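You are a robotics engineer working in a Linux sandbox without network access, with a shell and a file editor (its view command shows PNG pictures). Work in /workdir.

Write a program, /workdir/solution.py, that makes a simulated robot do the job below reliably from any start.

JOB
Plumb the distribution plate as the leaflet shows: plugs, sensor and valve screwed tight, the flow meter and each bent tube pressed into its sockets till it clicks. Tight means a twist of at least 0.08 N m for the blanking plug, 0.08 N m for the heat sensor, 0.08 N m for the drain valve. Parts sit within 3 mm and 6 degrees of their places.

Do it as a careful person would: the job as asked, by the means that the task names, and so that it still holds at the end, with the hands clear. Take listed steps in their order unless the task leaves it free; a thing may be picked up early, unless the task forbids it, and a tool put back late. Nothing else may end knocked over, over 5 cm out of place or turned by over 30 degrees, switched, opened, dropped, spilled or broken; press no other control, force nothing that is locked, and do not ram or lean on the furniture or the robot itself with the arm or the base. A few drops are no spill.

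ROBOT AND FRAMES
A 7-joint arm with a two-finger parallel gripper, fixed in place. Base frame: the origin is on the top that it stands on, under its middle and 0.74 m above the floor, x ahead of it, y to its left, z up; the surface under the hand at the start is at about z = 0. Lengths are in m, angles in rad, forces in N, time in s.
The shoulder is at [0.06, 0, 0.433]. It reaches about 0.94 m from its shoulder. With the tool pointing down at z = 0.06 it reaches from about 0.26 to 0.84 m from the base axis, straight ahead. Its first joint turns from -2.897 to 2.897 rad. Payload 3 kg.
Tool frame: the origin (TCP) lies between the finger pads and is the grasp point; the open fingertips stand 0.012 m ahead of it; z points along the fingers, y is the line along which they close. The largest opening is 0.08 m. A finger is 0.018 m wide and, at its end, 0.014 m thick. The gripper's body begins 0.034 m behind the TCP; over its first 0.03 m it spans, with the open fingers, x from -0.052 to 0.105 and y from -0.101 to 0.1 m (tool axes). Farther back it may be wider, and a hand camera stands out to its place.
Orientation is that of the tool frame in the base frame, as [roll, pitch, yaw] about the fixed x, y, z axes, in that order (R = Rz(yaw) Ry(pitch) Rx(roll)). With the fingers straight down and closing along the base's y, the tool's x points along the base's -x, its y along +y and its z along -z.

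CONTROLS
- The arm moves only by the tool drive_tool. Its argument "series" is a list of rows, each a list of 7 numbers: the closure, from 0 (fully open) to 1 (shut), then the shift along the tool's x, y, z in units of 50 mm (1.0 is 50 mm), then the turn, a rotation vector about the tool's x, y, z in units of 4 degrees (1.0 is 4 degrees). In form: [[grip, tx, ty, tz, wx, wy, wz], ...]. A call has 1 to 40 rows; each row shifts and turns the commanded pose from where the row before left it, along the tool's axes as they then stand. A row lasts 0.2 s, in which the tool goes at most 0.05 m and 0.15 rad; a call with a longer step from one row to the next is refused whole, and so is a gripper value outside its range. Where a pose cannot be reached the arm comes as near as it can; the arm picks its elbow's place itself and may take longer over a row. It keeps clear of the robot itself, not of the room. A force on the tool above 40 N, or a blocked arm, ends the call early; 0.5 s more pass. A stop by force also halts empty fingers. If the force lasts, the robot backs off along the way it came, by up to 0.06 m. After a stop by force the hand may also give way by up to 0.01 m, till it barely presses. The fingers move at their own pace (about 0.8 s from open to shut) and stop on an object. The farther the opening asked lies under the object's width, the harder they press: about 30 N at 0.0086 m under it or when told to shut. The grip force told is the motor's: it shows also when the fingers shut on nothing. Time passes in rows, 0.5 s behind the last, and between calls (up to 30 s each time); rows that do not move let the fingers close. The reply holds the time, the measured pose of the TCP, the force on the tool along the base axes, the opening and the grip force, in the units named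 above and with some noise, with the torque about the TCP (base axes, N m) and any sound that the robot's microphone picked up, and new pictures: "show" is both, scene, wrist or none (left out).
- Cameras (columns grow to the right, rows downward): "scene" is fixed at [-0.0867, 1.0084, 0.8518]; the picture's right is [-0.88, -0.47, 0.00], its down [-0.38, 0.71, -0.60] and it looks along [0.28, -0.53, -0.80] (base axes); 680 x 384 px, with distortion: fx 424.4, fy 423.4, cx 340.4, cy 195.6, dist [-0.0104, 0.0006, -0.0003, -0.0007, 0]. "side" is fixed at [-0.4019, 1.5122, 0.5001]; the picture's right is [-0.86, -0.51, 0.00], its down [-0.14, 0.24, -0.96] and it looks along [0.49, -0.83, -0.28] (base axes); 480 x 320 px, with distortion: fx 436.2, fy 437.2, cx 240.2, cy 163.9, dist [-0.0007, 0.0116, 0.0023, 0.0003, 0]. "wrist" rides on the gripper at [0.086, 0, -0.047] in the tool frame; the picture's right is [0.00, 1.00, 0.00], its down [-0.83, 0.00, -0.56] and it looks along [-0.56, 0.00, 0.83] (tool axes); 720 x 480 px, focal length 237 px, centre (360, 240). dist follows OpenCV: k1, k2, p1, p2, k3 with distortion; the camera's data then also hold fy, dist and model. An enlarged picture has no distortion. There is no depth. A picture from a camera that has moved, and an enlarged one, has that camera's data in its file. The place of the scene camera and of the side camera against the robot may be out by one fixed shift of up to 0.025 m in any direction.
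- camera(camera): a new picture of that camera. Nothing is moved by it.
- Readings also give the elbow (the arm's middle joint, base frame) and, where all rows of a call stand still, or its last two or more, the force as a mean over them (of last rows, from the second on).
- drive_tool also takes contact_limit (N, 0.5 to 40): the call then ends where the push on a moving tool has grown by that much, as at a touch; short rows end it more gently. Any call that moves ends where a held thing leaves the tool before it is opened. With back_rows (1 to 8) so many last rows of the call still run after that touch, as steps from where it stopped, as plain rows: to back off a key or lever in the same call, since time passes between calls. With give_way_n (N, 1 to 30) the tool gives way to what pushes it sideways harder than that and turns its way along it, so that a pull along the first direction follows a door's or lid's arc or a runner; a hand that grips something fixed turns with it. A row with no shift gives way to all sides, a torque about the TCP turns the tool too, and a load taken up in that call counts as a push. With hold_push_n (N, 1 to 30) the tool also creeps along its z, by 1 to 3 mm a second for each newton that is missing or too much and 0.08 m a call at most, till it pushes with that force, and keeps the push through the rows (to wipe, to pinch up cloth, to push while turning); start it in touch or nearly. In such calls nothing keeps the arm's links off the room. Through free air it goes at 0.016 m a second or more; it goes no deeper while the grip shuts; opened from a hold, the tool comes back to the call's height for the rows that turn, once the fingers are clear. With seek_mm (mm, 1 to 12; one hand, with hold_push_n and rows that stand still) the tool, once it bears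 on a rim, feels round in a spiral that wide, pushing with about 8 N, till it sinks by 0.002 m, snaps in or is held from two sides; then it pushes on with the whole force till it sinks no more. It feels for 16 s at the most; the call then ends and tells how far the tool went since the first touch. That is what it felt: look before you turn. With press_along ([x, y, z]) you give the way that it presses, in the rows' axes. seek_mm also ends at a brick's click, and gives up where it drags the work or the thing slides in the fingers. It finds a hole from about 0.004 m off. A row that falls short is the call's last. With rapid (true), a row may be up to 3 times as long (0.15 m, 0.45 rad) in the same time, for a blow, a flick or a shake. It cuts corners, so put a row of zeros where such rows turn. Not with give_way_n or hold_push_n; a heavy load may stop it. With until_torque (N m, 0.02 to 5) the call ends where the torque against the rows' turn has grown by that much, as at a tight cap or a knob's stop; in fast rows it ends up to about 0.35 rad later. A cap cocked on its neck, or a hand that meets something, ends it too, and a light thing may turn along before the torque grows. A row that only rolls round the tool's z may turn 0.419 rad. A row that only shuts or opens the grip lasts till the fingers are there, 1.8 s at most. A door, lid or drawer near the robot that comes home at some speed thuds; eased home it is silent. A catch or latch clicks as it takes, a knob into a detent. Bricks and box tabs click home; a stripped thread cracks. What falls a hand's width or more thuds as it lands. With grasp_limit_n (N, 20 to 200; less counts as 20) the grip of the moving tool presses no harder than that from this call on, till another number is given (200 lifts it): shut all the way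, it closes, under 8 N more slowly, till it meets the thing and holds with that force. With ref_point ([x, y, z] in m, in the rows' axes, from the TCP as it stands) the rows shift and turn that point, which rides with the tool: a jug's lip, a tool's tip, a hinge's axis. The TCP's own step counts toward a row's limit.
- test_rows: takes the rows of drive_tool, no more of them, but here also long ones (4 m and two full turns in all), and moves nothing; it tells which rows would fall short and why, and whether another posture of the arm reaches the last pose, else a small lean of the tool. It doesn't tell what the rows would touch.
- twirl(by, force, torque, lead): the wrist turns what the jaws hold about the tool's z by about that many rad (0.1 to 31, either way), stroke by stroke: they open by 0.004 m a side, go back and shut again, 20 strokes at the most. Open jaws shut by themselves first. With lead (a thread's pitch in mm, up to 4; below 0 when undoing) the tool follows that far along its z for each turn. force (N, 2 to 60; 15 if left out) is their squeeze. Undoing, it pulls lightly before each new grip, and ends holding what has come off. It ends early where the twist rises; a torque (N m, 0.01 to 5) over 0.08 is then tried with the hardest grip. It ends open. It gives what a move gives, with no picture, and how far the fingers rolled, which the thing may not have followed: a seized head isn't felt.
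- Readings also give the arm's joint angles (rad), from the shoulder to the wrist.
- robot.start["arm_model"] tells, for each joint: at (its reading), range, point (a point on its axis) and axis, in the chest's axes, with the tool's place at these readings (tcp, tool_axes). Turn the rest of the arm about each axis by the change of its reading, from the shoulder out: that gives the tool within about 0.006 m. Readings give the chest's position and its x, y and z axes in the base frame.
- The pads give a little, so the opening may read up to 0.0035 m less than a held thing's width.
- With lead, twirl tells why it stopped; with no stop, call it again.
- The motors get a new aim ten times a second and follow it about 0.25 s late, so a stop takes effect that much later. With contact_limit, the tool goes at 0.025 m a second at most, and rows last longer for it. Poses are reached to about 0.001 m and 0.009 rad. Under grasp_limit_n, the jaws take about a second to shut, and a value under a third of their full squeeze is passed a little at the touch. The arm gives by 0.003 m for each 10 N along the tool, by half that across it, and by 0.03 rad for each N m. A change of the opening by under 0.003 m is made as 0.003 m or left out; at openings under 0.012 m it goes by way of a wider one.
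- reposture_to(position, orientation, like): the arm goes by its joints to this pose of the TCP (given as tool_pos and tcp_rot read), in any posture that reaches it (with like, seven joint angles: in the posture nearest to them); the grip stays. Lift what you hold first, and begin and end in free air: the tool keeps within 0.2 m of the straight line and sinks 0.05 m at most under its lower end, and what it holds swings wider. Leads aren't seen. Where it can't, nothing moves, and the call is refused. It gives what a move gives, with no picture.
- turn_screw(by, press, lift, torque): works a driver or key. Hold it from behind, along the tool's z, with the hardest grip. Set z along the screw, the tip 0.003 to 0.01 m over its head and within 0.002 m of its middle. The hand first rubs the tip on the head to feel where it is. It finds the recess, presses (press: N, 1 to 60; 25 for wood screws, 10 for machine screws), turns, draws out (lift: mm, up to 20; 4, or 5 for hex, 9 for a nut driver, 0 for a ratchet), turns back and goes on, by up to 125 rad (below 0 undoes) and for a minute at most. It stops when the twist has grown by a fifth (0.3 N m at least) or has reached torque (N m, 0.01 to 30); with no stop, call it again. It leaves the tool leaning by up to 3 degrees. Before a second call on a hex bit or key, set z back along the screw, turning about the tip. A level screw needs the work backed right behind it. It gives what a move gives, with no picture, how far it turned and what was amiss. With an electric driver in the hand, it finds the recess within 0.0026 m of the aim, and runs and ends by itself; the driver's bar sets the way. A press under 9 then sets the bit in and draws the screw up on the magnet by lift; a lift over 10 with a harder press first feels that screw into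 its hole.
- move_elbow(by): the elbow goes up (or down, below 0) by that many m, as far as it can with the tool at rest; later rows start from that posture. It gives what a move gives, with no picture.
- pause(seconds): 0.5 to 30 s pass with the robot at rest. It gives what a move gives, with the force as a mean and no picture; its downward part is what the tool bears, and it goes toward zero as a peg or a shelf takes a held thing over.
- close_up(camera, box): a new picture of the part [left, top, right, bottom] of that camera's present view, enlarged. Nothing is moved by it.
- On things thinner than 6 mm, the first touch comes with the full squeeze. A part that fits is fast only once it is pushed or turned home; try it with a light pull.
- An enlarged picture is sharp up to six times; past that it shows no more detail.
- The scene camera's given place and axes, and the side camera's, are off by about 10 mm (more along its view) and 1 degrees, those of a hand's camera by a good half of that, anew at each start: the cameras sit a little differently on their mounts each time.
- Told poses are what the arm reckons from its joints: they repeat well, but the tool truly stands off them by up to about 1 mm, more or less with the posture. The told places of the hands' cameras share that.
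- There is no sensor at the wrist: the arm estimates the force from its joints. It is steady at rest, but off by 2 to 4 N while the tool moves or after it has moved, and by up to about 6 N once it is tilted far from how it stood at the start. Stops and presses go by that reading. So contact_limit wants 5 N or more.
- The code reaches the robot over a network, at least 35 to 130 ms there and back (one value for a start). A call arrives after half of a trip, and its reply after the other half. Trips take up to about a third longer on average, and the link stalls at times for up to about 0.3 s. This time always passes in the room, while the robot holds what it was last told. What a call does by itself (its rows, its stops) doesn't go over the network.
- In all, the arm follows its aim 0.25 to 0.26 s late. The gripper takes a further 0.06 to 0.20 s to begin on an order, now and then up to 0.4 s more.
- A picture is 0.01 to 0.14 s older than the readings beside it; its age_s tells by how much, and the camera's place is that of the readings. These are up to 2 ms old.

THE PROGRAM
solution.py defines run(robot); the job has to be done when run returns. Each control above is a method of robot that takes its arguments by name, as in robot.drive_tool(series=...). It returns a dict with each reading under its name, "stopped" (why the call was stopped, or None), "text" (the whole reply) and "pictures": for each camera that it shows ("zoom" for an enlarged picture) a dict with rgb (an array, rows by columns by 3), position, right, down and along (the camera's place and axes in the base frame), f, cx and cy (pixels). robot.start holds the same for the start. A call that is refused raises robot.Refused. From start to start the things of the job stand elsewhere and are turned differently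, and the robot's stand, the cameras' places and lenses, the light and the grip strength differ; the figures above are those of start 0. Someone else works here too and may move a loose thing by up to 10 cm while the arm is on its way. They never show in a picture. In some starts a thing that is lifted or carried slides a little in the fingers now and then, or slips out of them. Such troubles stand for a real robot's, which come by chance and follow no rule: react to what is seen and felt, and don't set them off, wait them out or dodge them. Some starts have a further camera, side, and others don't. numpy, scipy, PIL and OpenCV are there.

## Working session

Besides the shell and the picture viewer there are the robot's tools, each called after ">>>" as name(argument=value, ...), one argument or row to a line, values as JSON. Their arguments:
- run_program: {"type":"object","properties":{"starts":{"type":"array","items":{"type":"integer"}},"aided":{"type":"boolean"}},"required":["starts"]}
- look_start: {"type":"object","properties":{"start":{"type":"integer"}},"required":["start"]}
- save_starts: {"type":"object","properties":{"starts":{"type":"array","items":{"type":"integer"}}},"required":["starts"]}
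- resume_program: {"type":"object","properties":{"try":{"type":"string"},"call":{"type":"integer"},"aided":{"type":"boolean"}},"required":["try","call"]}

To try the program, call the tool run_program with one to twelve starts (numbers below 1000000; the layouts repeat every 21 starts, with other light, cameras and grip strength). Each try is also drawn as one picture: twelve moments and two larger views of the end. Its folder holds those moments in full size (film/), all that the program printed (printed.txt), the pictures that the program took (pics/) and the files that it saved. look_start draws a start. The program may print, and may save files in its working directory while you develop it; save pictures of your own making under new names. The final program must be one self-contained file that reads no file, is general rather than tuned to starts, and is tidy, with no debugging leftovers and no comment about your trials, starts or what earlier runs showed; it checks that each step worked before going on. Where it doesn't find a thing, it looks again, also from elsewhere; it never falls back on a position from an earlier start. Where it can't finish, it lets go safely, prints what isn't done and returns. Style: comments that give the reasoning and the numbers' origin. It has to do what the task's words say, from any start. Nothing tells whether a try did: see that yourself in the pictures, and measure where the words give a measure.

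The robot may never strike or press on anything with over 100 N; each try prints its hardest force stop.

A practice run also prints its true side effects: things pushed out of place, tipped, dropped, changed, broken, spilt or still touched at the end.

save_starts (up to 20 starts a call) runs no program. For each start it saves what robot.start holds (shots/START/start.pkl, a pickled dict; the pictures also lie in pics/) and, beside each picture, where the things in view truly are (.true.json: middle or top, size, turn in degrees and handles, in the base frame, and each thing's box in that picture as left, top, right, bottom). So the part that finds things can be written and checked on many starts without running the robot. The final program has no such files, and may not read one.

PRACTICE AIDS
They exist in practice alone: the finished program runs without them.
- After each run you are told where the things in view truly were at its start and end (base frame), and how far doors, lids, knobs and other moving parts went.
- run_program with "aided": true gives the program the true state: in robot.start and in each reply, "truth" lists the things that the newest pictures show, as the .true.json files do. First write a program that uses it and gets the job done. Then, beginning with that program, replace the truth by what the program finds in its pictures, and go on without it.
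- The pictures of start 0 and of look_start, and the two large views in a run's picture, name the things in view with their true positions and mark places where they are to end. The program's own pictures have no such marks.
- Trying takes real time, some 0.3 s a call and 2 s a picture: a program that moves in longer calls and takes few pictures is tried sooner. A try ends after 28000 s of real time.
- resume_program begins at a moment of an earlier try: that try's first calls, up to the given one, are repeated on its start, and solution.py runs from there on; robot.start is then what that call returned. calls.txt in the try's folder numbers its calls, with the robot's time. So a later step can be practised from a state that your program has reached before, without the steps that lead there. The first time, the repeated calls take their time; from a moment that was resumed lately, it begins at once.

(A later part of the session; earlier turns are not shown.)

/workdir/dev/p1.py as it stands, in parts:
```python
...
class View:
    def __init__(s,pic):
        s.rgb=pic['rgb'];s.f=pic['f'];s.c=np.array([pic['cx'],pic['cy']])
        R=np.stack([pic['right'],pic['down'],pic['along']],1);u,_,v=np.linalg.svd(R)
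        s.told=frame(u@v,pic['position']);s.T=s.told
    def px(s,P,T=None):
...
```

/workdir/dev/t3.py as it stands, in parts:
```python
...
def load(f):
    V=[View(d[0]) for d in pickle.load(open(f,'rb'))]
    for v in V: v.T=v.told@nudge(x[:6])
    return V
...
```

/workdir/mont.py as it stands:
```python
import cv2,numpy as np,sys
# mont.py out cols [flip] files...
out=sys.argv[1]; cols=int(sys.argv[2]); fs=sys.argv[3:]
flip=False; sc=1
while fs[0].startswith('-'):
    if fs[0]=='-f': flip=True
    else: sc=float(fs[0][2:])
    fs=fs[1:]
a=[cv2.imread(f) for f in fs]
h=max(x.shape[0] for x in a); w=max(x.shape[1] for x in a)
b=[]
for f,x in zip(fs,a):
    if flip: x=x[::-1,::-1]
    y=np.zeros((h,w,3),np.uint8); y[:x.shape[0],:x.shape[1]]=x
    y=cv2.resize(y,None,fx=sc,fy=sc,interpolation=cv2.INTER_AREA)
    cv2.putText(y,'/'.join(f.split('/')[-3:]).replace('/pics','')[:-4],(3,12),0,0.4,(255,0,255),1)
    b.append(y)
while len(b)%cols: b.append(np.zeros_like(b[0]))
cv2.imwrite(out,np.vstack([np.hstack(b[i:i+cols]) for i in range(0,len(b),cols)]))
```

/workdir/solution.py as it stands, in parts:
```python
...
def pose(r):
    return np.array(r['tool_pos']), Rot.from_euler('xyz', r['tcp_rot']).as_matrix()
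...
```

```bash
cd /workdir; cat > src/10_base.py <<'E'
import cv2
import numpy as np
from scipy.optimize import least_squares
from scipy.spatial.transform import Rotation

# ------------------------------------------------------------------------------------------------
# Frames. A pose is a 4 x 4 matrix; lengths are in m, angles in rad.
# ------------------------------------------------------------------------------------------------

X, Y, Z = np.eye(3)
DEG = np.pi / 180


def frame(R=np.eye(3), p=(0, 0, 0)):
    T = np.eye(4)
    T[:3, :3], T[:3, 3] = R, p
    return T


def inv(T):
    return frame(T[:3, :3].T, -T[:3, :3].T @ T[:3, 3])


def put(T, points):
    return np.asarray(points) @ T[:3, :3].T + T[:3, 3]


def rot(vector):
    return cv2.Rodrigues(np.asarray(vector, float))[0]


def rotvec(R):
    return Rotation.from_matrix(R).as_rotvec()


def nudge(step):
    """The pose made of a shift and a rotation vector."""
    return frame(rot(step[3:6]), step[:3])


def shifted(T, by):
    return frame(T[:3, :3], T[:3, 3] + by)


def unit(v):
    return v / np.maximum(np.linalg.norm(v, axis=-1, keepdims=True), 1e-12)


def length(v):
    return np.sqrt(np.einsum('...i,...i', v, v))


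def wrap(angle):
    return (angle + np.pi) % (2 * np.pi) - np.pi


def swing(a, b):
    """The smallest rotation that takes direction a to direction b."""
    axis = np.cross(a, b)
    return rot(unit(axis) * np.arctan2(length(axis), a @ b))


def lean(T, axis=2):
    """How far one of the pose's axes is from pointing straight up."""
    return np.arccos(np.clip(T[2, axis], -1, 1))


def apart(A, B):
    """Distance and angle between two poses."""
    return length(A[:3, 3] - B[:3, 3]), length(rotvec(A[:3, :3].T @ B[:3, :3]))


def hand_down(heading):
    """Fingers straight down, with the hand's camera looking toward the heading."""
    return rot(Z * heading) @ np.diag([-1.0, 1.0, -1.0])


class Trouble(Exception):
    """A step did not go as planned; the caller looks again and tries anew."""

E
cat > src/20_arm.py <<'E'

# ------------------------------------------------------------------------------------------------
# The arm
# ------------------------------------------------------------------------------------------------

SHOULDER = np.array([0.06, 0.0])
OPEN = 0.08                         # the gripper's largest opening
SPIN_LOW, SPIN_HIGH = -2.07, 3.64   # heading of the hand against the arm's own, from the last joint's range


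def polar(T):
    """A hand pose as radius, bearing and height about the shoulder, tilt vector and spin."""
    x, y = T[:2, 3] - SHOULDER
    bearing = np.arctan2(y, x)
    R = rot(-Z * bearing) @ T[:3, :3]
    tilt = swing(-Z, R[:, 2])
    back = -(tilt.T @ R)[:, 0]
    middle = (SPIN_LOW + SPIN_HIGH) / 2
    spin = middle + wrap(np.arctan2(back[1], back[0]) - middle)
    return np.array([np.hypot(x, y), bearing, T[2, 3], *rotvec(tilt)[:2], spin])


def from_polar(c):
    R = rot(Z * c[1]) @ rot([c[3], c[4], 0]) @ hand_down(c[5])
    return frame(R, [*(SHOULDER + c[0] * np.array([np.cos(c[1]), np.sin(c[1])])), c[2]])


def arc(A, B):
    """Poses from A to B round the shoulder, so that neither the body nor the wrist's stop is crossed."""
    a, b = polar(A), polar(B)
    n = int(max(abs(b[1] - a[1]) / 0.35, abs(b[5] - a[5]) / 0.8, length(b[3:5] - a[3:5]) / 0.5)) + 1
    return [from_polar(a + (b - a) * k / n) for k in range(1, n)] + [B]


class Arm:
    """Turns poses into the robot's rows, and remembers the pose that was last commanded."""

    def __init__(self, robot):
        self.robot = robot
        self.opening = OPEN
        self.note(robot.start, anew=True)

    def note(self, reply, anew=False):
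        self.reply = reply
        self.pose = frame(Rotation.from_euler('xyz', reply['tcp_rot']).as_matrix(), reply['tool_pos'])
        self.force = np.array(reply.get('mean force', reply['ft_force']))
        self.width = reply['grip_width']
        if anew or reply['stopped']:
            self.aim = self.pose
        return reply

    def rows(self, poses, step=0.045, turn=0.14, start=None):
        rows, A = [], self.aim if start is None else start
        for B in poses:
            shift, spin = B[:3, 3] - A[:3, 3], rotvec(A[:3, :3].T @ B[:3, :3])
            n = int(max(length(shift) / step, length(spin) / turn)) + 1
            for k in range(n):
                R = A[:3, :3] @ rot(spin * k / n)
                rows.append([1 - self.opening / OPEN, *(R.T @ shift / n / 0.05), *(spin / n / (4 * DEG))])
            A = B
        return np.array(rows).tolist()

    def follow(self, poses, step=0.045, rest=0, **options):
        """Go straight from pose to pose. Tells whether the whole way was gone."""
        rows = self.rows(poses, step) + [[1 - self.opening / OPEN] + [0.0] * 6] * rest
        self.aim = poses[-1]
        for i in range(0, len(rows), 40):
            if self.note(self.robot.drive_tool(series=rows[i:i + 40], **options))['stopped']:
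                return False
        return True

    def reaches(self, poses):
        rows = self.rows(poses, 0.12, 0.5)
        try:
            return 'fall short' not in self.robot.test_rows(series=rows)['text']
        except self.robot.Refused:
            return False

    def grip(self, opening, **options):
        self.opening = float(np.clip(opening, 0, OPEN))
        self.follow([self.aim], **options)

E
cat > dev/exp_head.py <<'E'
np.set_printoptions(suppress=True,linewidth=200,precision=2)
import pickle,time
def err6(a,T):
    return np.r_[(a.pose[:3,3]-T[:3,3]),rotvec(a.pose[:3,:3]@T[:3,:3].T)]*1e3
E
cat > dev/e1.py <<'E'
def run(robot):
    a=Arm(robot);rng=np.random.default_rng(0)
    T=frame(hand_down(0.3),[0.3,0.45,0.12])
    a.follow(arc(a.aim,T));print(err6(a,T))
    for i in range(6):
        d=unit(rng.normal(size=3))*0.02
        a.follow([shifted(T,d)]);a.follow([T]);print('from',d*1e3,err6(a,T))
    for i in range(3):
        a.follow([shifted(T,Z*.02)]);a.follow([T]);print('down',err6(a,T))
    a.follow([T],rest=10);print('rest',err6(a,T))
    for gain in (1,.6):
      for rep in range(2):
        d=unit(rng.normal(size=3))*0.03;a.follow([shifted(T,d)@nudge([0,0,0,*rng.normal(size=3)*.05])])
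        C=np.zeros(6)
        for k in range(6):
            G=shifted(T,-Z*0.003*k)
            a.follow([frame(rot(C[3:])@G[:3,:3],G[:3,3]+C[:3])]);e=err6(a,G);C-=gain*e/1e3;print('g',gain,k,e)
E
cat > build.sh <<'E'
#!/bin/bash
# build.sh [dev file]: concatenates the sources, optionally with a development tail
cd /workdir
if [ -n "$1" ]; then cat src/*.py dev/exp_head.py "$@" > solution.py; else cat src/*.py > solution.py; fi
cat src/*.py > dev/lib.py
python3 -m py_compile solution.py && rm -rf __pycache__
E
chmod +x build.sh; ./build.sh dev/e1.py
```

```text
(no output)
```

>>> run_program(
  starts=[0],
  aided=true,
)

```text
start 0: the program ran to its end; ended at 39 s after 48 calls; force stops 0; side effects: none; picture: runs/010_start0/film.png
truly, at the start (base frame, m): blanking plug middle [0.449, 0.419, 0.008], turned -161.0 degrees; blanking plug middle [0.448, 0.339, 0.008], turned -145.0 degrees; blanking plug middle [0.352, 0.007, 0.008], turned 16.0 degrees; heat sensor middle [0.224, 0.291, 0.014], turned 17.0 degrees; drain valve middle [0.19, 0.09, 0.024], turned 90.0 degrees; flow meter middle [0.453, 0.231, 0.014], turned 86.0 degrees; red bent tube middle [0.478, 0.153, 0.025], turned -45.0 degrees; white bent tube middle [0.054, 0.312, 0.026], turned 137.0 degrees; blue bent tube middle [0.444, 0.556, 0.025], turned -9.0 degrees; gold bent tube middle [0.169, 0.599, 0.037], turned 1.0 degrees; green bent tube middle [0.28, 0.757, 0.04], turned -18.0 degrees; orange bent tube middle [0.316, 0.124, 0.051], turned -90.0 degrees; silver bent tube middle [0.281, 0.804, 0.052], turned 34.0 degrees; leaflet middle [0.583, 0.418, 0.133], turned -90.0 degrees
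truly, at the end (base frame, m): blanking plug middle [0.449, 0.419, 0.008], turned -161.0 degrees; blanking plug middle [0.448, 0.339, 0.008], turned -145.0 degrees; heat sensor middle [0.224, 0.291, 0.014], turned 17.0 degrees; drain valve middle [0.19, 0.09, 0.024], turned 90.0 degrees; flow meter middle [0.453, 0.231, 0.014], turned 86.0 degrees; red bent tube middle [0.478, 0.153, 0.025], turned -45.0 degrees; white bent tube middle [0.054, 0.312, 0.026], turned 137.0 degrees; blue bent tube middle [0.444, 0.556, 0.025], turned -9.0 degrees; gold bent tube middle [0.169, 0.599, 0.037], turned 1.0 degrees; green bent tube middle [0.28, 0.757, 0.04], turned -18.0 degrees; orange bent tube middle [0.316, 0.124, 0.051], turned -90.0 degrees; silver bent tube middle [0.281, 0.804, 0.052], turned 34.0 degrees; leaflet middle [0.583, 0.418, 0.133], turned -90.0 degrees
[ 0.1   0.5   0.   -0.93 -2.38  1.59]
from [ 3.78 -3.97 19.24] [ 0.1   0.4  -0.6   1.57 -3.7   0.59]
from [  3.2  -16.36  11.05] [ 0.1   0.3   0.1   0.98 -1.79  0.59]
from [14.83 10.77 -8.  ] [-0.2   0.1  -0.4   3.3  -5.26  0.6 ]
from [-17.93  -8.83   0.59] [ 0.2   0.1  -0.3   0.98 -1.79  0.59]
from [-17.57  -1.65  -9.41] [ 0.6   0.    0.1   2.11 -1.44  0.59]
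from [-15.17 -11.27  -6.55] [ 0.5   0.1   0.4   0.98 -1.79  0.59]
down [ 0.9   0.    0.1   1.57 -3.7   0.59]
down [ 0.6   0.1   0.1   2.7  -3.35  0.6 ]
down [ 0.8   0.5   0.3   2.7  -3.35  0.6 ]
rest [ 0.1   0.1   0.    2.7  -3.35  0.6 ]
g 1 0 [ 1.    0.3   0.2   0.54 -7.16 -1.41]
g 1 1 [-1.1  -0.1  -0.5   1.96  5.84 -3.42]
g 1 2 [ 1.1   0.   -0.2  -6.23  1.2   5.6 ]
g 1 3 [-0.6   0.    0.1   6.52 -2.18 -3.4 ]
g 1 4 [ 0.    0.1   0.3  -2.12  1.44  3.59]
g 1 5 [ 0.   -0.1   0.1  -2.12  1.44  3.59]
g 1 0 [ 0.7  -0.1  -0.1   2.11 -1.44 -3.41]
g 1 1 [-0.4  -0.1   0.   -2.11  1.44 -1.41]
g 1 2 [-0.1   0.2  -0.6  -2.12  1.43  6.59]
g 1 3 [-0.3   0.1   0.4   2.63 -6.51 -1.41]
g 1 4 [ 0.3   0.4  -0.3  -2.11  1.44 -1.41]
g 1 5 [ 0.6   0.    0.7  -2.11  1.44 -1.41]
g 0.6 0 [ 0.4   0.6  -0.5  -2.7   3.35 -1.4 ]
g 0.6 1 [ 0.6   0.2   0.1   0.32 -3.04 -1.41]
g 0.6 2 [ 0.2   0.2  -0.2   0.91 -4.95 -1.41]
g 0.6 3 [-0.2  -0.1   0.5  -2.71  3.34  5.6 ]
g 0.6 4 [-0.4  -0.2   0.2  -2.7   3.35 -1.4 ]
g 0.6 5 [-0.6  -0.1  -0.4   1.09 -4.9  -1.41]
g 0.6 0 [ 0.2   0.9   0.1   1.16 -1.73  2.59]
g 0.6 1 [-0.1  -0.5  -0.2  -0.34 -4.29 -1.41]
g 0.6 2 [ 0.2  -0.5  -0.5  -3.    4.31 -1.4 ]
g 0.6 3 [-0.7   0.4  -0.1   1.16 -1.74 -1.41]
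g 0.6 4 [ 0.5  -0.4   0.5   1.75 -3.65 -1.41]
g 0.6 5 [ 0.3  -0.2  -0.4  -3.    4.31 -1.4 ]
```

```bash
cd /workdir; cat > src/15_plan.py <<'E'

# ------------------------------------------------------------------------------------------------
# The plate. Its frame lies on the table under its middle: x runs along the columns and y along the
# rows of the leaflet's view from above. Sizes were triangulated from pictures of the hand's camera.
# ------------------------------------------------------------------------------------------------

PITCH = 0.05
PLATE_TOP, PORT_TOP, SOCKET_TOP = 0.026, 0.031, 0.0415
SOCKET_RADIUS, PORT_RADIUS = 0.0112, 0.0105
CHANNEL_HALF_WIDTH = 0.0085
PORTS = [(0, 0), (2, 0), (3, 0), (5, 0), (5, 3)]
NODES = [(c, r) for c in range(6) for r in range(4) if (c, r) not in [(1, 2), (2, 1), (4, 1)]]
CHANNELS = [((0, 3), (0, 2)), ((1, 3), (2, 3)), ((3, 3), (2, 2)), ((4, 3), (5, 3)), ((5, 3), (5, 2)),
            ((3, 2), (4, 2)), ((0, 1), (0, 0)), ((1, 1), (3, 1)), ((1, 0), (3, 0)), ((4, 0), (5, 0)),
            ((5, 0), (5, 1))]


def node(column_row, z=0.0):
    return np.array([(column_row[0] - 2.5) * PITCH, (column_row[1] - 1.5) * PITCH, z])

E
cat > src/30_view.py <<'E'

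# ------------------------------------------------------------------------------------------------
# Pictures, and the plate as a calibration target
# ------------------------------------------------------------------------------------------------

# The hand's camera in the tool frame as the robot's description gives it.
CAMERA = frame(np.array([[0, -0.8275, -0.5615], [1, 0, 0], [0, -0.5615, 0.8275]]), [0.0855, 0.001, -0.0475])
FOCAL, CENTRE, PICTURE = 236.6, np.array([360, 240]), np.array([720, 480])


class View:
    """A picture with the pose of its camera; mount is the correction of the told pose."""

    def __init__(self, picture, mount=np.eye(4), hand=None, opening=OPEN):
        self.rgb = picture['rgb']
        self.size = np.array(self.rgb.shape[1::-1])
        self.f = picture['f']
        self.centre = np.array([picture['cx'], picture['cy']]) - 0.5
        u, _, v = np.linalg.svd(np.stack([picture[axis] for axis in ('right', 'down', 'along')], 1))
        self.told = frame(u @ v, picture['position'])
        self.hand, self.opening = hand, opening
        self.remount(mount)

    def remount(self, mount):
        self.pose = self.told @ mount
        self.eye = self.pose[:3, 3]

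    def pixels(self, points):
        q = (points - self.eye) @ self.pose[:3, :3]
        return q[..., :2] / np.maximum(q[..., 2:], 1e-3) * self.f + self.centre

    def shows(self, uv, margin=0):
        return ((uv >= margin) & (uv <= self.size - 1 - margin)).all(-1)

    def overhead(self, image, T, xs, ys, z=0.0):
        """The image as it falls on the plane z of frame T, sampled at xs, ys."""
        points = np.stack(np.broadcast_arrays(xs[None], ys[:, None], z), -1)
        return cv2.remap(image, self.pixels(put(T, points)).astype(np.float32), None, cv2.INTER_LINEAR)


def sample(image, uv):
    """Bilinear samples at an (n, m, 2) array of pixels."""
    return cv2.remap(image, uv.astype(np.float32), None, cv2.INTER_LINEAR, borderMode=cv2.BORDER_REPLICATE)


def channel_stencil(res, yaw):
    """The blue channels of a plate turned by yaw, drawn at res m a pixel."""
    fine, R = res / 4, rot(Z * yaw)
    half = np.ceil(abs(R[:2, :2]) @ [0.15, 0.1] / res).astype(int)
    image = np.zeros(8 * half[::-1] + 4, np.uint8)
    at = {n: tuple(np.round((R @ node(n))[:2] / fine + 4 * half + 1.5).astype(int).tolist()) for n in NODES}
    for a, b in CHANNELS:
        cv2.line(image, at[a], at[b], 255, int(2 * CHANNEL_HALF_WIDTH / fine))
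    for n in NODES:
        cv2.circle(image, at[n], int(SOCKET_RADIUS / fine), 0, -1)
    return cv2.resize(image, None, fx=0.25, fy=0.25, interpolation=cv2.INTER_AREA).astype(np.float32), half


def match_plate(view, around, reach, yaws, res):
    """Correlates the picture with the channels' pattern near a pose. Gives the score and the pose."""
    rgb = view.rgb.astype(np.float32)
    blue = (rgb[..., 2] - rgb[..., 0]) / (rgb.sum(-1) + 60)
    blue = np.clip(blue - cv2.GaussianBlur(blue, (0, 0), view.f * 0.04), -0.05, 0.1)
    axis = np.arange(-reach - 0.19, reach + 0.19, res)
    top = view.overhead(blue, around, axis, axis, PLATE_TOP)
    top += 0.004 * (np.indices(top.shape).sum(0) % 2)      # a faint chequer keeps blank areas from scoring
    best = -1.0, around
    for yaw in yaws:
        stencil, half = channel_stencil(res, yaw)
        _, score, _, at = cv2.minMaxLoc(cv2.matchTemplate(top, stencil, cv2.TM_CCOEFF_NORMED))
        if score > best[0]:
            best = score, around @ frame(rot(Z * yaw), [*axis[at + half], 0])
    return best


def search_plate(view):
    """The plate anywhere within the arm's reach."""
    _, rough = match_plate(view, frame(p=[*SHOULDER, 0]), 0.75, np.arange(0, 360, 5) * DEG, 0.005)
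    return match_plate(view, rough, 0.02, np.arange(-4, 5) * DEG, 0.002)


def channel_borders():
    """Points on the long sides of the blue channels, with their outward normals."""
    points, normals = [], []
    for a, b in CHANNELS:
        a, b = node(a, PLATE_TOP), node(b, PLATE_TOP)
        along = unit(b - a)
        for s in np.arange(0.002, length(b - a), 0.003):
            for normal in np.cross(Z, along), np.cross(along, Z):
                points.append(a + s * along + CHANNEL_HALF_WIDTH * normal)
                normals.append(normal)
    return np.array(points), np.array(normals)


def measure_channels(view, plate, reach):
    """Finds the channels' borders within reach pixels: model points, pixels and pixel normals."""
    points, normals = channel_borders()
    sight = put(inv(plate), view.eye) - points
    nodes = np.array([node(n)[:2] for n in NODES])
    keep = np.ones(len(points), bool)
    for height in np.linspace(0, SOCKET_TOP - PLATE_TOP, 5):        # not behind a socket
        passing = (points + sight * height / sight[:, 2:])[:, None, :2]
        keep &= length(passing - nodes).min(1) > SOCKET_RADIUS + 0.0025
    uv = view.pixels(put(plate, points))
    keep &= view.shows(uv, reach + 4)
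    points, normals, uv = points[keep], normals[keep], uv[keep]
    if len(points) == 0:
        return points, uv, uv
    along = unit(view.pixels(put(plate, points + 1e-3 * np.cross(normals, Z))) - uv)
    across = along[:, ::-1] * [1, -1]
    across *= np.sign(((view.pixels(put(plate, points + 1e-3 * normals)) - uv) * across).sum(1))[:, None]
    image = view.rgb[..., 2] - np.float32(0.4) * view.rgb[..., 0]
    s = np.arange(-reach - 1, reach + 1.1, 0.5)
    line = uv[:, None] + across[:, None] * s[:, None]
    profile = np.mean([sample(image, line + k * along[:, None]) for k in (-1.5, -0.5, 0.5, 1.5)], 0)
    offset, height = peaks(profile[:, :-2] - profile[:, 2:], s[1:-1])
    good = height > 4
    return points[good], (uv + across * offset[:, None])[good], across[good]


def peaks(curves, s):
    """Place (by a parabola through the top) and height of each row's maximum; 0 high at a row's end."""
    i = curves[:, 1:-1].argmax(1) + 1
    a, b, c = (curves[np.arange(len(i)), i + k] for k in (-1, 0, 1))
    offset = 0.5 * (a - c) / np.minimum(a - 2 * b + c, -1e-6)
    return s[i] + np.clip(offset, -1, 1) * (s[1] - s[0]), np.where((b >= a) & (b >= c), b, 0)


def misfit(view, plate, marks):
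    points, uv, across = marks
    return ((view.pixels(put(plate, points)) - uv) * across).sum(1)


def track_plate(view, plate, reaches, sigma):
    """Fits the plate's pose in one picture; sigma holds its six coordinates near the given pose."""
    step, marks = np.zeros(6), None
    for reach in reaches:
        marks = measure_channels(view, plate @ nudge(step), reach)
        if len(marks[0]) < 20:
            return plate, None
        fit = least_squares(lambda s: np.r_[misfit(view, plate @ nudge(s), marks), s / sigma], step,
                            loss='cauchy', f_scale=reach / 5, x_scale=1e-3)
        step = fit.x
    good = abs(fit.fun[:-6]) < 0.8
    return plate @ nudge(step), [m[good] for m in marks] if good.mean() > 0.5 else None


def calibrate(views, plate):
    """Solves for the camera's true seat on the hand and the plate's pose together."""
    seen = []
    for view in views:
        score, guess = match_plate(view, plate, 0.03, np.arange(-3, 4) * DEG, 0.002)
        _, marks = track_plate(view, guess, (5, 3, 2), np.array([0.02] * 3 + [0.03] * 3))
        if score > 0.5 and marks is not None and len(marks[0]) > 80:
            seen.append((view, marks))
    if len(seen) < 5:
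        raise Trouble('the plate shows in too few pictures')

    def residuals(x):
        for view, _ in seen:
            view.remount(nudge(x[:6]))
        # Weak priors: the seat is off by some mm and half a degree, and the plate is level on the table.
        prior = x / [0.004, 0.004, 0.004, 0.006, 0.006, 0.006, 1, 1, 0.0003, 0.0002, 0.0002, 1]
        return np.concatenate([misfit(view, plate @ nudge(x[6:]), marks) for view, marks in seen] + [prior])

    fit = least_squares(residuals, np.zeros(12), x_scale=1e-3)
    fit = least_squares(residuals, fit.x, loss='soft_l1', f_scale=0.5, x_scale=1e-3)
    if np.median(abs(fit.fun)) > 0.8:
        raise Trouble('the pictures of the plate disagree')
    return nudge(fit.x[:6]), plate @ nudge(fit.x[6:])

E
./build.sh; cat > dev/t4.py <<'E'
from lib import *
import pickle,time
np.set_printoptions(suppress=True,linewidth=200,precision=3)
for s in range(40):
    d=pickle.load(open(f'../shots/{s}/start.pkl','rb'));o=[]
    t=time.time()
    for c in ('scene','wrist'):
        sc,P=search_plate(View(d['pictures'][c]));o+=[round(sc,2),P[:2,3],round(np.degrees(np.arctan2(P[1,0],P[0,0])))]
    print(s,*o,round(time.time()-t,1))
E
cd dev; python3 t4.py
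```

```text
0 0.68 [0.268 0.45 ] -90 0.65 [0.272 0.462] -90 0.4
1 0.54 [0.308 0.475] -90 0.65 [0.262 0.447] -90 0.4
2 0.62 [0.516 0.111] -135 0.61 [0.506 0.129] -135 0.4
3 0.63 [0.248 0.447] -90 0.28 [0.27 0.45] -89 0.4
4 0.57 [0.303 0.355] -90 0.18 [ 0.57 -0.15] 89 0.4
5 0.59 [ 0.49  -0.303] -178 0.53 [ 0.449 -0.273] 180 0.4
6 0.64 [0.255 0.442] -90 0.74 [0.277 0.457] -90 0.4
7 0.64 [0.454 0.076] -134 0.46 [0.419 0.079] -136 0.4
8 0.7 [0.486 0.139] -135 0.58 [0.508 0.138] -135 0.4
9 0.58 [0.273 0.435] -90 0.65 [0.28  0.455] -90 0.4
10 0.57 [ 0.43  -0.297] 180 0.64 [ 0.457 -0.262] 180 0.4
11 0.62 [0.426 0.149] -136 0.76 [0.451 0.124] -135 0.4
12 0.6 [0.456 0.069] -135 0.64 [0.485 0.085] -135 0.4
13 0.64 [ 0.435 -0.265] 179 0.55 [ 0.45  -0.275] 180 0.4
14 0.62 [ 0.463 -0.285] 180 0.6 [ 0.462 -0.263] 180 0.4
15 0.66 [ 0.468 -0.282] 180 0.64 [ 0.46  -0.268] 180 0.4
16 0.62 [ 0.46  -0.265] 180 0.52 [ 0.455 -0.263] 179 0.4
17 0.68 [ 0.423 -0.252] 180 0.71 [ 0.455 -0.272] 180 0.4
18 0.59 [0.285 0.477] -90 0.69 [0.27 0.45] -90 0.4
19 0.55 [0.295 0.442] -90 0.71 [0.27  0.457] -90 0.4
20 0.67 [0.516 0.119] -135 0.69 [0.526 0.139] -135 0.4
21 0.71 [0.252 0.472] -90 0.65 [0.268 0.46 ] -90 0.4
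22 0.49 [0.278 0.453] -90 0.57 [0.267 0.458] -90 0.4
23 0.6 [0.512 0.125] -135 0.65 [0.511 0.136] -135 0.3
24 0.66 [0.275 0.465] -90 0.32 [0.27 0.47] -91 0.4
25 0.76 [0.272 0.345] -90 0.6 [0.27  0.352] -90 0.4
26 0.61 [ 0.482 -0.28 ] 180 0.59 [ 0.455 -0.273] 180 0.4
27 0.66 [0.27  0.417] -90 0.49 [0.267 0.465] -90 0.4
28 0.67 [0.464 0.081] -135 0.69 [0.439 0.051] -135 0.4
29 0.68 [0.511 0.134] -135 0.63 [0.515 0.13 ] -135 0.4
30 0.59 [0.265 0.458] -90 0.38 [0.267 0.459] -90 0.3
31 0.66 [ 0.44  -0.268] 180 0.62 [ 0.444 -0.272] 180 0.4
32 0.59 [0.44 0.15] -135 0.55 [0.445 0.123] -136 0.4
33 0.57 [0.475 0.117] -135 0.58 [0.485 0.108] -135 0.4
34 0.45 [ 0.404 -0.298] 180 0.63 [ 0.465 -0.28 ] 180 0.4
35 0.64 [ 0.5  -0.26] 180 0.67 [ 0.457 -0.272] 180 0.4
36 0.6 [ 0.467 -0.263] 180 0.58 [ 0.467 -0.258] 180 0.4
37 0.6 [ 0.443 -0.28 ] 180 0.68 [ 0.467 -0.263] 180 0.4
38 0.54 [ 0.443 -0.263] 180 0.61 [ 0.462 -0.278] 179 0.3
39 0.55 [0.275 0.463] -90 0.7 [0.275 0.45 ] -90 0.4
```

```bash
cd /workdir; cat > dev/e2.py <<'E'
SURVEY=[((0.0,0.0),0),((0.0,0.02),-1.3),((-0.22,0.05),-1.3),((-0.25,-0.03),0),((-0.2,-0.08),1.5),((0.02,0.02),1.5),((0.0,-0.05),2.9),((0.12,-0.13),2.6),((0.25,-0.03),3.1),((0.40,0.02),2.7),((0.33,0.1),1.3),((0.16,0.14),0),((0.36,0.12),-1.3)]
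def viewpoint(target,distance,spin,slant,ahead=20*DEG):
    x,y=target[:2]-SHOULDER
    heading=np.arctan2(y,x)+spin
    sight=rot(Z*heading)@np.array([np.sin(slant),0,-np.cos(slant)])
    R=rot(Z*heading)@rot(-Y*(slant-ahead))@hand_down(0)
    return frame(R,target-sight*distance-R@CAMERA[:3,3])
def snap(robot,a,box):
    r=robot.close_up(camera='wrist',box=[int(b) for b in box]);p=r['pictures']['zoom']
    return p
def pack(p,a):
    q=dict(p);q['rgb']=cv2.imencode('.png',p['rgb'])[1];q['hand']=a.pose;q['opening']=a.width;q['joints']=a.reply['joint angles'];return q
def run(robot):
    t0=time.time()
    a=Arm(robot)
    sc,plate=search_plate(View(robot.start['pictures']['scene']))
    a.follow([shifted(a.aim,Z*max(0,0.33-a.aim[2,3]))])
    a.follow(arc(a.aim,viewpoint(plate[:3,3],0.4,0,20*DEG)))
    sc,plate=match_plate(View(snap(robot,a,[120,0,600,320])),plate,0.1,np.arange(-6,7)*DEG,0.003)
    pics=[];miss=[]
    for k,(xy,spin) in enumerate(SURVEY):
        for slant,d in ((20,.34),(30,.36),(10,.34),(40,.4)):
            way=arc(a.aim,viewpoint(put(plate,[*xy,0]),d,spin,slant*DEG))
            if a.reaches(way): break
        else: miss.append(k);continue
        if slant!=20: miss.append((k,slant))
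        a.follow(way,rest=1);pics.append(pack(snap(robot,a,[120,0,600,320]),a))
    V=[View({**p,'rgb':cv2.imdecode(p['rgb'],1)}) for p in pics]
    mount,plate=calibrate(V,plate)
    print(miss,'mount',np.r_[mount[:3,3],rotvec(mount[:3,:3])]*1e3,'plate',plate[:3,3]*1e3,round(np.degrees(np.arctan2(plate[1,0],plate[0,0])),2),'max q3',max(abs(p['joints'][2]) for p in pics))
    close=[]
    th=[t for t in robot.start['truth'] if t['name']!='leaflet']
    for spins in ((0,-0.7,0.7,3.1,2.4),(1.5,-1.4,2.2,3.4)):
      for t in sorted(th,key=lambda t:put(inv(plate),t['centre'])[0]):
        if t['tilt']<3 and t['name'] in('silver bent tube','green bent tube') and spins[0]: continue
        c=np.array(t['centre'])
        ok=False
        for slant in (20,35):
          for spin in spins:
            T=viewpoint(c,0.25,spin,slant*DEG);way=arc(a.aim,T)
            cam=put(inv(plate),put(T,[[0.115,0,-0.05],[0,.1,-.03],[0,-.1,-.03],[0,0,0]]))
            if (cam[:,1]>0.18+0.53*cam[:,2]).any(): continue
            way=[shifted(a.aim,Z*(0.3-a.aim[2,3]))];way+=arc(way[0],shifted(T,Z*(0.3-T[2,3])))+[T]
            if a.reaches(way): ok=True;break
          if ok: break
        if not ok: print('no view',t['name'],c);continue
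        a.follow(way,rest=1)
        q=put(inv(a.pose@CAMERA@mount),c);uv=q[:2]/q[2]*FOCAL+CENTRE
        h=max(40,int((max(t['size'])*0.55+0.015)/q[2]*FOCAL))
        close.append((t,pack(snap(robot,a,[uv[0]-1.5*h,max(0,uv[1]-h),uv[0]+1.5*h,max(0,uv[1]-h)+2*h]),a)))
    pickle.dump(dict(pics=pics,close=close,mount=mount,plate=plate,truth=robot.start['truth']),open('data.pkl','wb'))
    print('real',round(time.time()-t0))
E
./build.sh dev/e2.py
```

```text
(no output)
```

>>> run_program(
  starts=[0,5,11],
  aided=true,
)

```text
start 0: the program ran to its end; ended at 109 s after 132 calls; force stops 0; side effects: none; picture: runs/011_start0/film.png
truly, at the start (base frame, m): blanking plug middle [0.449, 0.419, 0.008], turned -161.0 degrees; blanking plug middle [0.448, 0.339, 0.008], turned -145.0 degrees; blanking plug middle [0.352, 0.007, 0.008], turned 16.0 degrees; heat sensor middle [0.224, 0.291, 0.014], turned 17.0 degrees; drain valve middle [0.19, 0.09, 0.024], turned 90.0 degrees; flow meter middle [0.453, 0.231, 0.014], turned 86.0 degrees; red bent tube middle [0.478, 0.153, 0.025], turned -45.0 degrees; white bent tube middle [0.054, 0.312, 0.026], turned 137.0 degrees; blue bent tube middle [0.444, 0.556, 0.025], turned -9.0 degrees; gold bent tube middle [0.169, 0.599, 0.037], turned 1.0 degrees; green bent tube middle [0.28, 0.757, 0.04], turned -18.0 degrees; orange bent tube middle [0.316, 0.124, 0.051], turned -90.0 degrees; silver bent tube middle [0.281, 0.804, 0.052], turned 34.0 degrees; leaflet middle [0.583, 0.418, 0.133], turned -90.0 degrees
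truly, at the end (base frame, m): blanking plug middle [0.449, 0.419, 0.008], turned -161.0 degrees; blanking plug middle [0.448, 0.339, 0.008], turned -145.0 degrees; blanking plug middle [0.352, 0.007, 0.008], turned 16.0 degrees; heat sensor middle [0.224, 0.291, 0.014], turned 17.0 degrees; drain valve middle [0.19, 0.09, 0.024], turned 90.0 degrees; flow meter middle [0.453, 0.231, 0.014], turned 86.0 degrees; red bent tube middle [0.478, 0.153, 0.025], turned -45.0 degrees; white bent tube middle [0.054, 0.312, 0.026], turned 137.0 degrees; blue bent tube middle [0.444, 0.556, 0.025], turned -9.0 degrees; gold bent tube middle [0.169, 0.599, 0.037], turned 1.0 degrees; green bent tube middle [0.28, 0.757, 0.04], turned -18.0 degrees; orange bent tube middle [0.316, 0.124, 0.051], turned -90.0 degrees; silver bent tube middle [0.281, 0.804, 0.052], turned 34.0 degrees; drip towel middle [0.07, -0.277, 0.02], its own corners [[0.011, -0.249, 0.001], [0.044, -0.363, 0.001], [0.113, -0.371, 0.001], [0.166, -0.162, 0.002]], 29% lying open
[(9, 30)] mount [-4.92  0.62 -3.48  4.15 -1.07  0.4 ] plate [269.64 455.85   0.17] -90.01 max q3 1.335
no view drain valve [0.19 0.09 0.02]
no view drain valve [0.19 0.09 0.02]
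real 164

start 5: the program crashed; ended at 32 s after 46 calls; force stops 0; side effects: none; picture: runs/011_start5/film.png
truly, at the start (base frame, m): blanking plug middle [0.31, -0.112, 0.008], turned -145.0 degrees; blanking plug middle [0.074, -0.225, 0.008], turned -176.0 degrees; blanking plug middle [0.251, -0.14, 0.008], turned 165.0 degrees; heat sensor middle [0.376, -0.078, 0.014], turned -29.0 degrees; drain valve middle [0.165, -0.497, 0.019], turned 16.0 degrees; flow meter middle [0.536, -0.42, 0.021], turned 19.0 degrees; red bent tube middle [0.215, -0.482, 0.025], turned 72.0 degrees; white bent tube middle [0.2, -0.3, 0.03], turned -135.0 degrees; blue bent tube middle [0.66, -0.28, 0.029], turned 180.0 degrees; gold bent tube middle [0.709, -0.272, 0.041], turned -117.0 degrees; green bent tube middle [0.757, -0.281, 0.04], turned -108.0 degrees; orange bent tube middle [0.351, -0.411, 0.034], turned 89.0 degrees; silver bent tube middle [0.804, -0.281, 0.052], turned -56.0 degrees; leaflet middle [0.455, -0.574, 0.133], turned -180.0 degrees
truly, at the end (base frame, m): blanking plug middle [0.31, -0.112, 0.008], turned -145.0 degrees; blanking plug middle [0.074, -0.225, 0.008], turned -176.0 degrees; blanking plug middle [0.251, -0.14, 0.008], turned 165.0 degrees; heat sensor middle [0.376, -0.078, 0.014], turned -29.0 degrees; drain valve middle [0.165, -0.497, 0.019], turned 16.0 degrees; flow meter middle [0.536, -0.42, 0.021], turned 19.0 degrees; red bent tube middle [0.215, -0.482, 0.025], turned 72.0 degrees; white bent tube middle [0.2, -0.3, 0.03], turned -135.0 degrees; blue bent tube middle [0.66, -0.28, 0.029], turned 180.0 degrees; gold bent tube middle [0.709, -0.272, 0.041], turned -117.0 degrees; green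 bent tube middle [0.757, -0.281, 0.04], turned -108.0 degrees; orange bent tube middle [0.351, -0.411, 0.034], turned 89.0 degrees; silver bent tube middle [0.804, -0.281, 0.052], turned -56.0 degrees; leaflet middle [0.455, -0.574, 0.133], turned -180.0 degrees
Traceback (most recent call last):
  File "solution.py", line 386, in run
    mount,plate=calibrate(V,plate)
                ~~~~~~~~~^^^^^^^^^
  File "solution.py", line 339, in calibrate
    raise Trouble('the plate shows in too few pictures')
<run_path>.Trouble: the plate shows in too few pictures

start 11: the program ran to its end; ended at 169 s after 159 calls; force stops 0; side effects: none; picture: runs/011_start11/film.png
truly, at the start (base frame, m): blanking plug middle [0.268, 0.008, 0.008], turned -85.0 degrees; blanking plug middle [0.32, 0.017, 0.008], turned -66.0 degrees; blanking plug middle [0.447, -0.106, 0.008], turned 106.0 degrees; heat sensor middle [0.152, -0.221, 0.014], turned 3.0 degrees; drain valve middle [0.378, -0.053, 0.023], turned -54.0 degrees; flow meter middle [0.48, -0.052, 0.021], turned -22.0 degrees; red bent tube middle [0.246, 0.165, 0.025], turned -153.0 degrees; white bent tube middle [0.324, 0.241, 0.026], turned 103.0 degrees; blue bent tube middle [0.595, 0.072, 0.025], turned 145.0 degrees; gold bent tube middle [0.623, 0.308, 0.041], turned -72.0 degrees; green bent tube middle [0.663, 0.336, 0.04], turned -63.0 degrees; orange bent tube middle [0.277, -0.256, 0.024], turned 100.0 degrees; silver bent tube middle [0.697, 0.369, 0.052], turned -11.0 degrees
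truly, at the end (base frame, m): blanking plug middle [0.268, 0.008, 0.008], turned -85.0 degrees; blanking plug middle [0.32, 0.017, 0.008], turned -66.0 degrees; blanking plug middle [0.447, -0.106, 0.008], turned 106.0 degrees; heat sensor middle [0.152, -0.221, 0.014], turned 3.0 degrees; drain valve middle [0.378, -0.053, 0.023], turned -54.0 degrees; flow meter middle [0.48, -0.052, 0.021], turned -22.0 degrees; red bent tube middle [0.246, 0.165, 0.025], turned -153.0 degrees; white bent tube middle [0.324, 0.241, 0.026], turned 103.0 degrees; blue bent tube middle [0.595, 0.072, 0.025], turned 145.0 degrees; gold bent tube middle [0.623, 0.308, 0.041], turned -72.0 degrees; green bent tube middle [0.663, 0.336, 0.04], turned -63.0 degrees; orange bent tube middle [0.277, -0.256, 0.024], turned 100.0 degrees; silver bent tube middle [0.697, 0.369, 0.052], turned -11.0 degrees; drip towel middle [-0.217, -0.245, 0.02], its own corners [[-0.239, -0.184, 0.001], [-0.297, -0.288, 0.001], [-0.253, -0.342, 0.001], [-0.068, -0.232, 0.002]], 29% lying open
[(8, 30), (9, 30)] mount [ 2.18 -6.04 -8.44 -0.55  7.84 16.13] plate [442.39 130.02  -1.77] -135.04 max q3 1.264
real 230
```

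```bash
df -h /workdir | tail -1
```

```text
/dev/vda        252G  1.7G   80G   3% /
```

```bash
cd /workdir; python3 mont.py pics/a.png 4 -s0.6 runs/011_start5/pics/*zoom.png
```

```text
(no output)
```

View /workdir/pics/a.png

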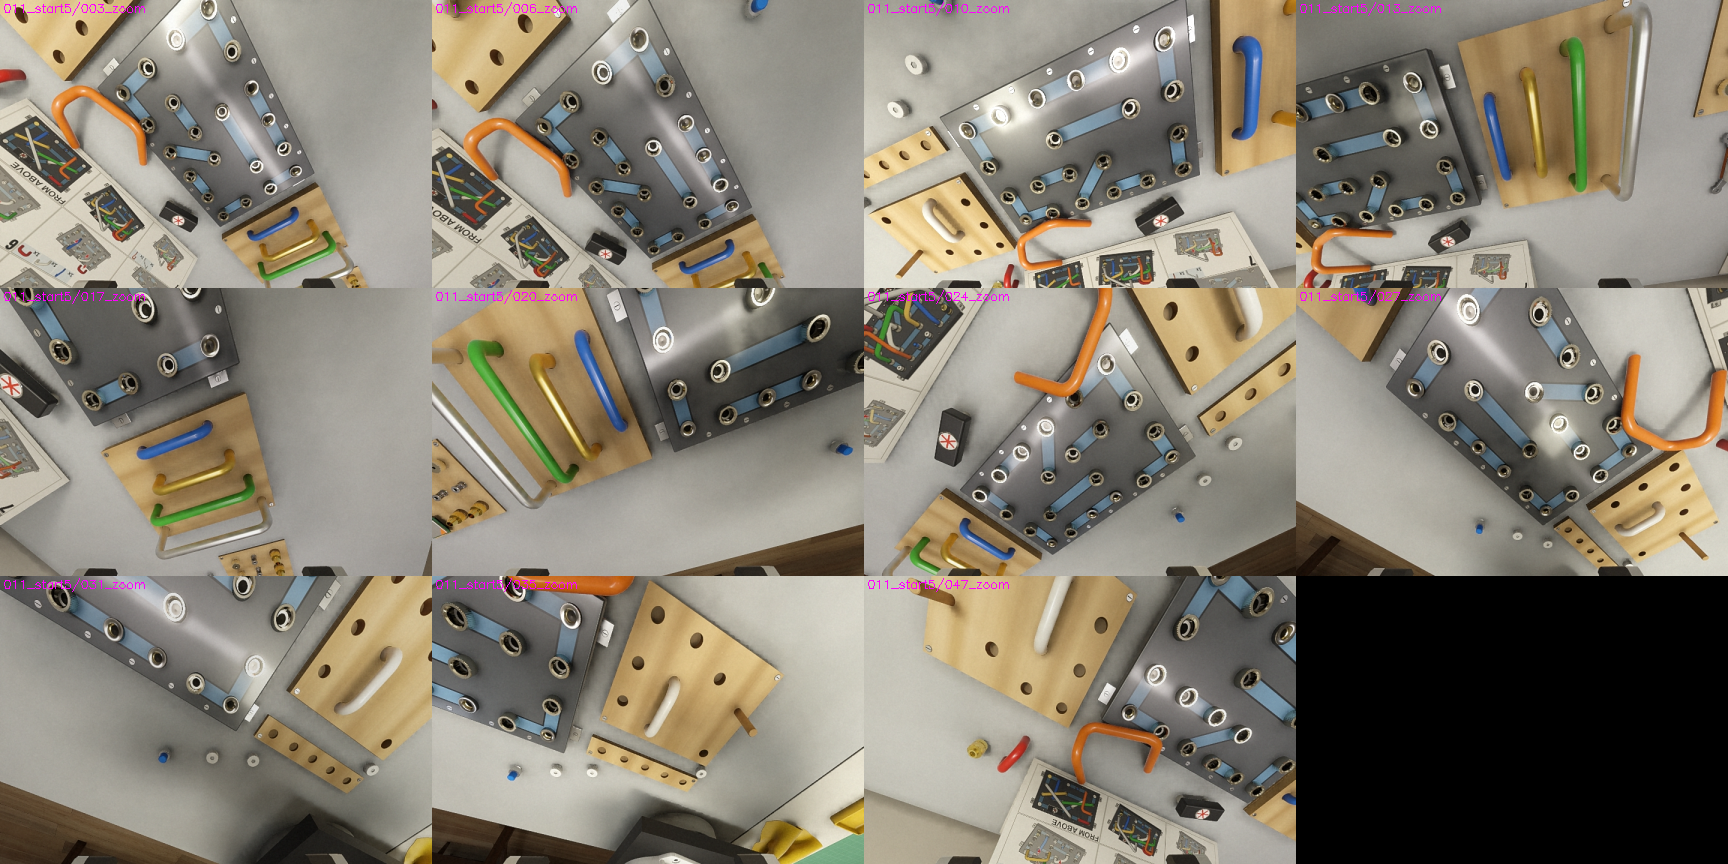

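```bash
cd /workdir/dev; cat > util.py <<'E'
from lib import *
import pickle,time,glob,json,sys
np.set_printoptions(suppress=True,linewidth=200,precision=2)
def unpack(p,mount=np.eye(4)):
    return View({**p,'rgb':cv2.imdecode(p['rgb'],1)},mount,p.get('hand'),p.get('opening',0.08))
def save(name,ims,cols,sc=1):
    h=max(x.shape[0] for x in ims);w=max(x.shape[1] for x in ims);b=[]
    for x in ims:
        if x.ndim==2: x=np.dstack([x]*3)
        y=np.zeros((h,w,3),np.uint8);y[:x.shape[0],:x.shape[1]]=np.clip(x,0,255)
        b.append(y if sc==1 else cv2.resize(y,None,fx=sc,fy=sc,interpolation=cv2.INTER_AREA if sc<1 else cv2.INTER_CUBIC))
    while len(b)%cols: b.append(np.zeros_like(b[0]))
    cv2.imwrite('/workdir/pics/'+name+'.png',np.vstack([np.hstack(b[i:i+cols]) for i in range(0,len(b),cols)])[...,::-1])
E
cat > t5.py <<'E'
from util import *
D=pickle.load(open('../runs/011_start0/data.pkl','rb'))
for p in D['pics']+[c[1] for c in D['close']][8:22]: print(np.array(p['joints']),polar(p['hand']))
E
python3 t5.py
```

```text
[ 1.05  0.05  0.1   2.48 -0.    0.61 -0.  ] [ 0.47  1.15  0.27  0.   -0.    0.  ]
[ 1.1   0.12  0.07  2.38 -0.02  0.64  1.37] [ 0.5   1.17  0.27 -0.   -0.   -1.36]
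[ 1.22  0.7   0.04  1.46 -0.04  0.99  1.36] [ 0.72  1.25  0.27 -0.    0.01 -1.34]
[ 1.07  0.66  0.31  1.56 -0.24  0.96  0.13] [ 0.7   1.33  0.27 -0.    0.   -0.  ]
[ 0.82  0.65  0.6   1.7  -0.44  0.94 -1.29] [ 0.67  1.34  0.27 -0.   -0.    1.55]
[ 0.41  0.12  0.62  2.41 -0.12  0.64 -1.48] [ 0.5   1.03  0.27 -0.   -0.    1.56]
[ 0.38  0.23  0.85  2.33 -0.28  0.68 -2.72] [ 0.52  1.23  0.27 -0.   -0.    2.92]
[ 0.49 -0.31  0.89  2.77  0.43  0.61 -2.95] [ 0.38  1.31  0.27 -0.    0.    2.64]
[ 0.46 -0.49  0.52  2.99  0.41  0.63 -3.38] [ 0.31  0.87  0.27 -0.    0.    3.1 ]
[-0.16 -0.36  0.32  2.85  0.22  0.82 -3.  ] [0.32 0.15 0.28 0.05 0.17 2.82]
[-0.24 -0.43  0.66  2.92  0.46  0.62 -1.71] [ 0.33  0.31  0.27  0.   -0.    1.39]
[-0.57 -0.25  1.33  2.61  0.41  0.63 -0.3 ] [ 0.43  0.71  0.27 -0.   -0.    0.  ]
[-0.59 -0.67  1.15  2.85  0.89  0.82  0.76] [ 0.33  0.39  0.27  0.   -0.   -1.38]
[-0.56  0.39  1.    2.5  -0.69  0.53  0.49] [0.46 0.53 0.2  0.   0.   0.  ]
[-0.89  0.39  1.14  2.54 -0.71  0.55  0.5 ] [0.45 0.35 0.21 0.   0.   0.  ]
[-1.92  0.58  2.09  3.02 -0.9   0.65  0.58] [0.29 0.45 0.24 0.   0.   0.01]
[-2.13  0.27  1.89  2.99 -0.83  0.35  0.55] [0.29 0.02 0.19 0.   0.01 0.01]
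[ 0.48  0.79  0.99  1.94 -0.85  0.91 -0.98] [0.61 1.39 0.22 0.   0.   1.5 ]
[ 0.28  0.89  0.84  1.64 -0.78  0.97 -1.07] [0.68 0.97 0.21 0.   0.   1.5 ]
[-0.04  0.68  0.86  2.08 -0.79  0.74 -0.99] [ 0.57  0.82  0.19 -0.   -0.    1.5 ]
[-0.22  0.54  0.88  2.29 -0.74  0.63 -0.99] [0.52 0.72 0.19 0.   0.   1.5 ]
[-0.73  0.27  2.14  2.96 -0.62  0.39 -1.09] [0.31 1.59 0.21 0.   0.   1.51]
[-0.86  0.21  1.75  2.89 -0.62  0.35 -1.07] [0.34 1.06 0.2  0.   0.   1.5 ]
[-0.64  0.46  1.07  2.49 -0.79  0.57 -0.94] [0.46 0.53 0.2  0.   0.   1.5 ]
[-0.89  0.39  1.15  2.53 -0.72  0.56 -0.99] [ 0.45  0.35  0.21 -0.   -0.    1.5 ]
[-1.91  0.58  2.08  3.02 -0.91  0.65 -0.9 ] [ 0.29  0.45  0.24 -0.    0.    1.5 ]
[-2.12  0.28  1.88  2.99 -0.85  0.35 -0.93] [0.29 0.02 0.19 0.   0.   1.5 ]
```

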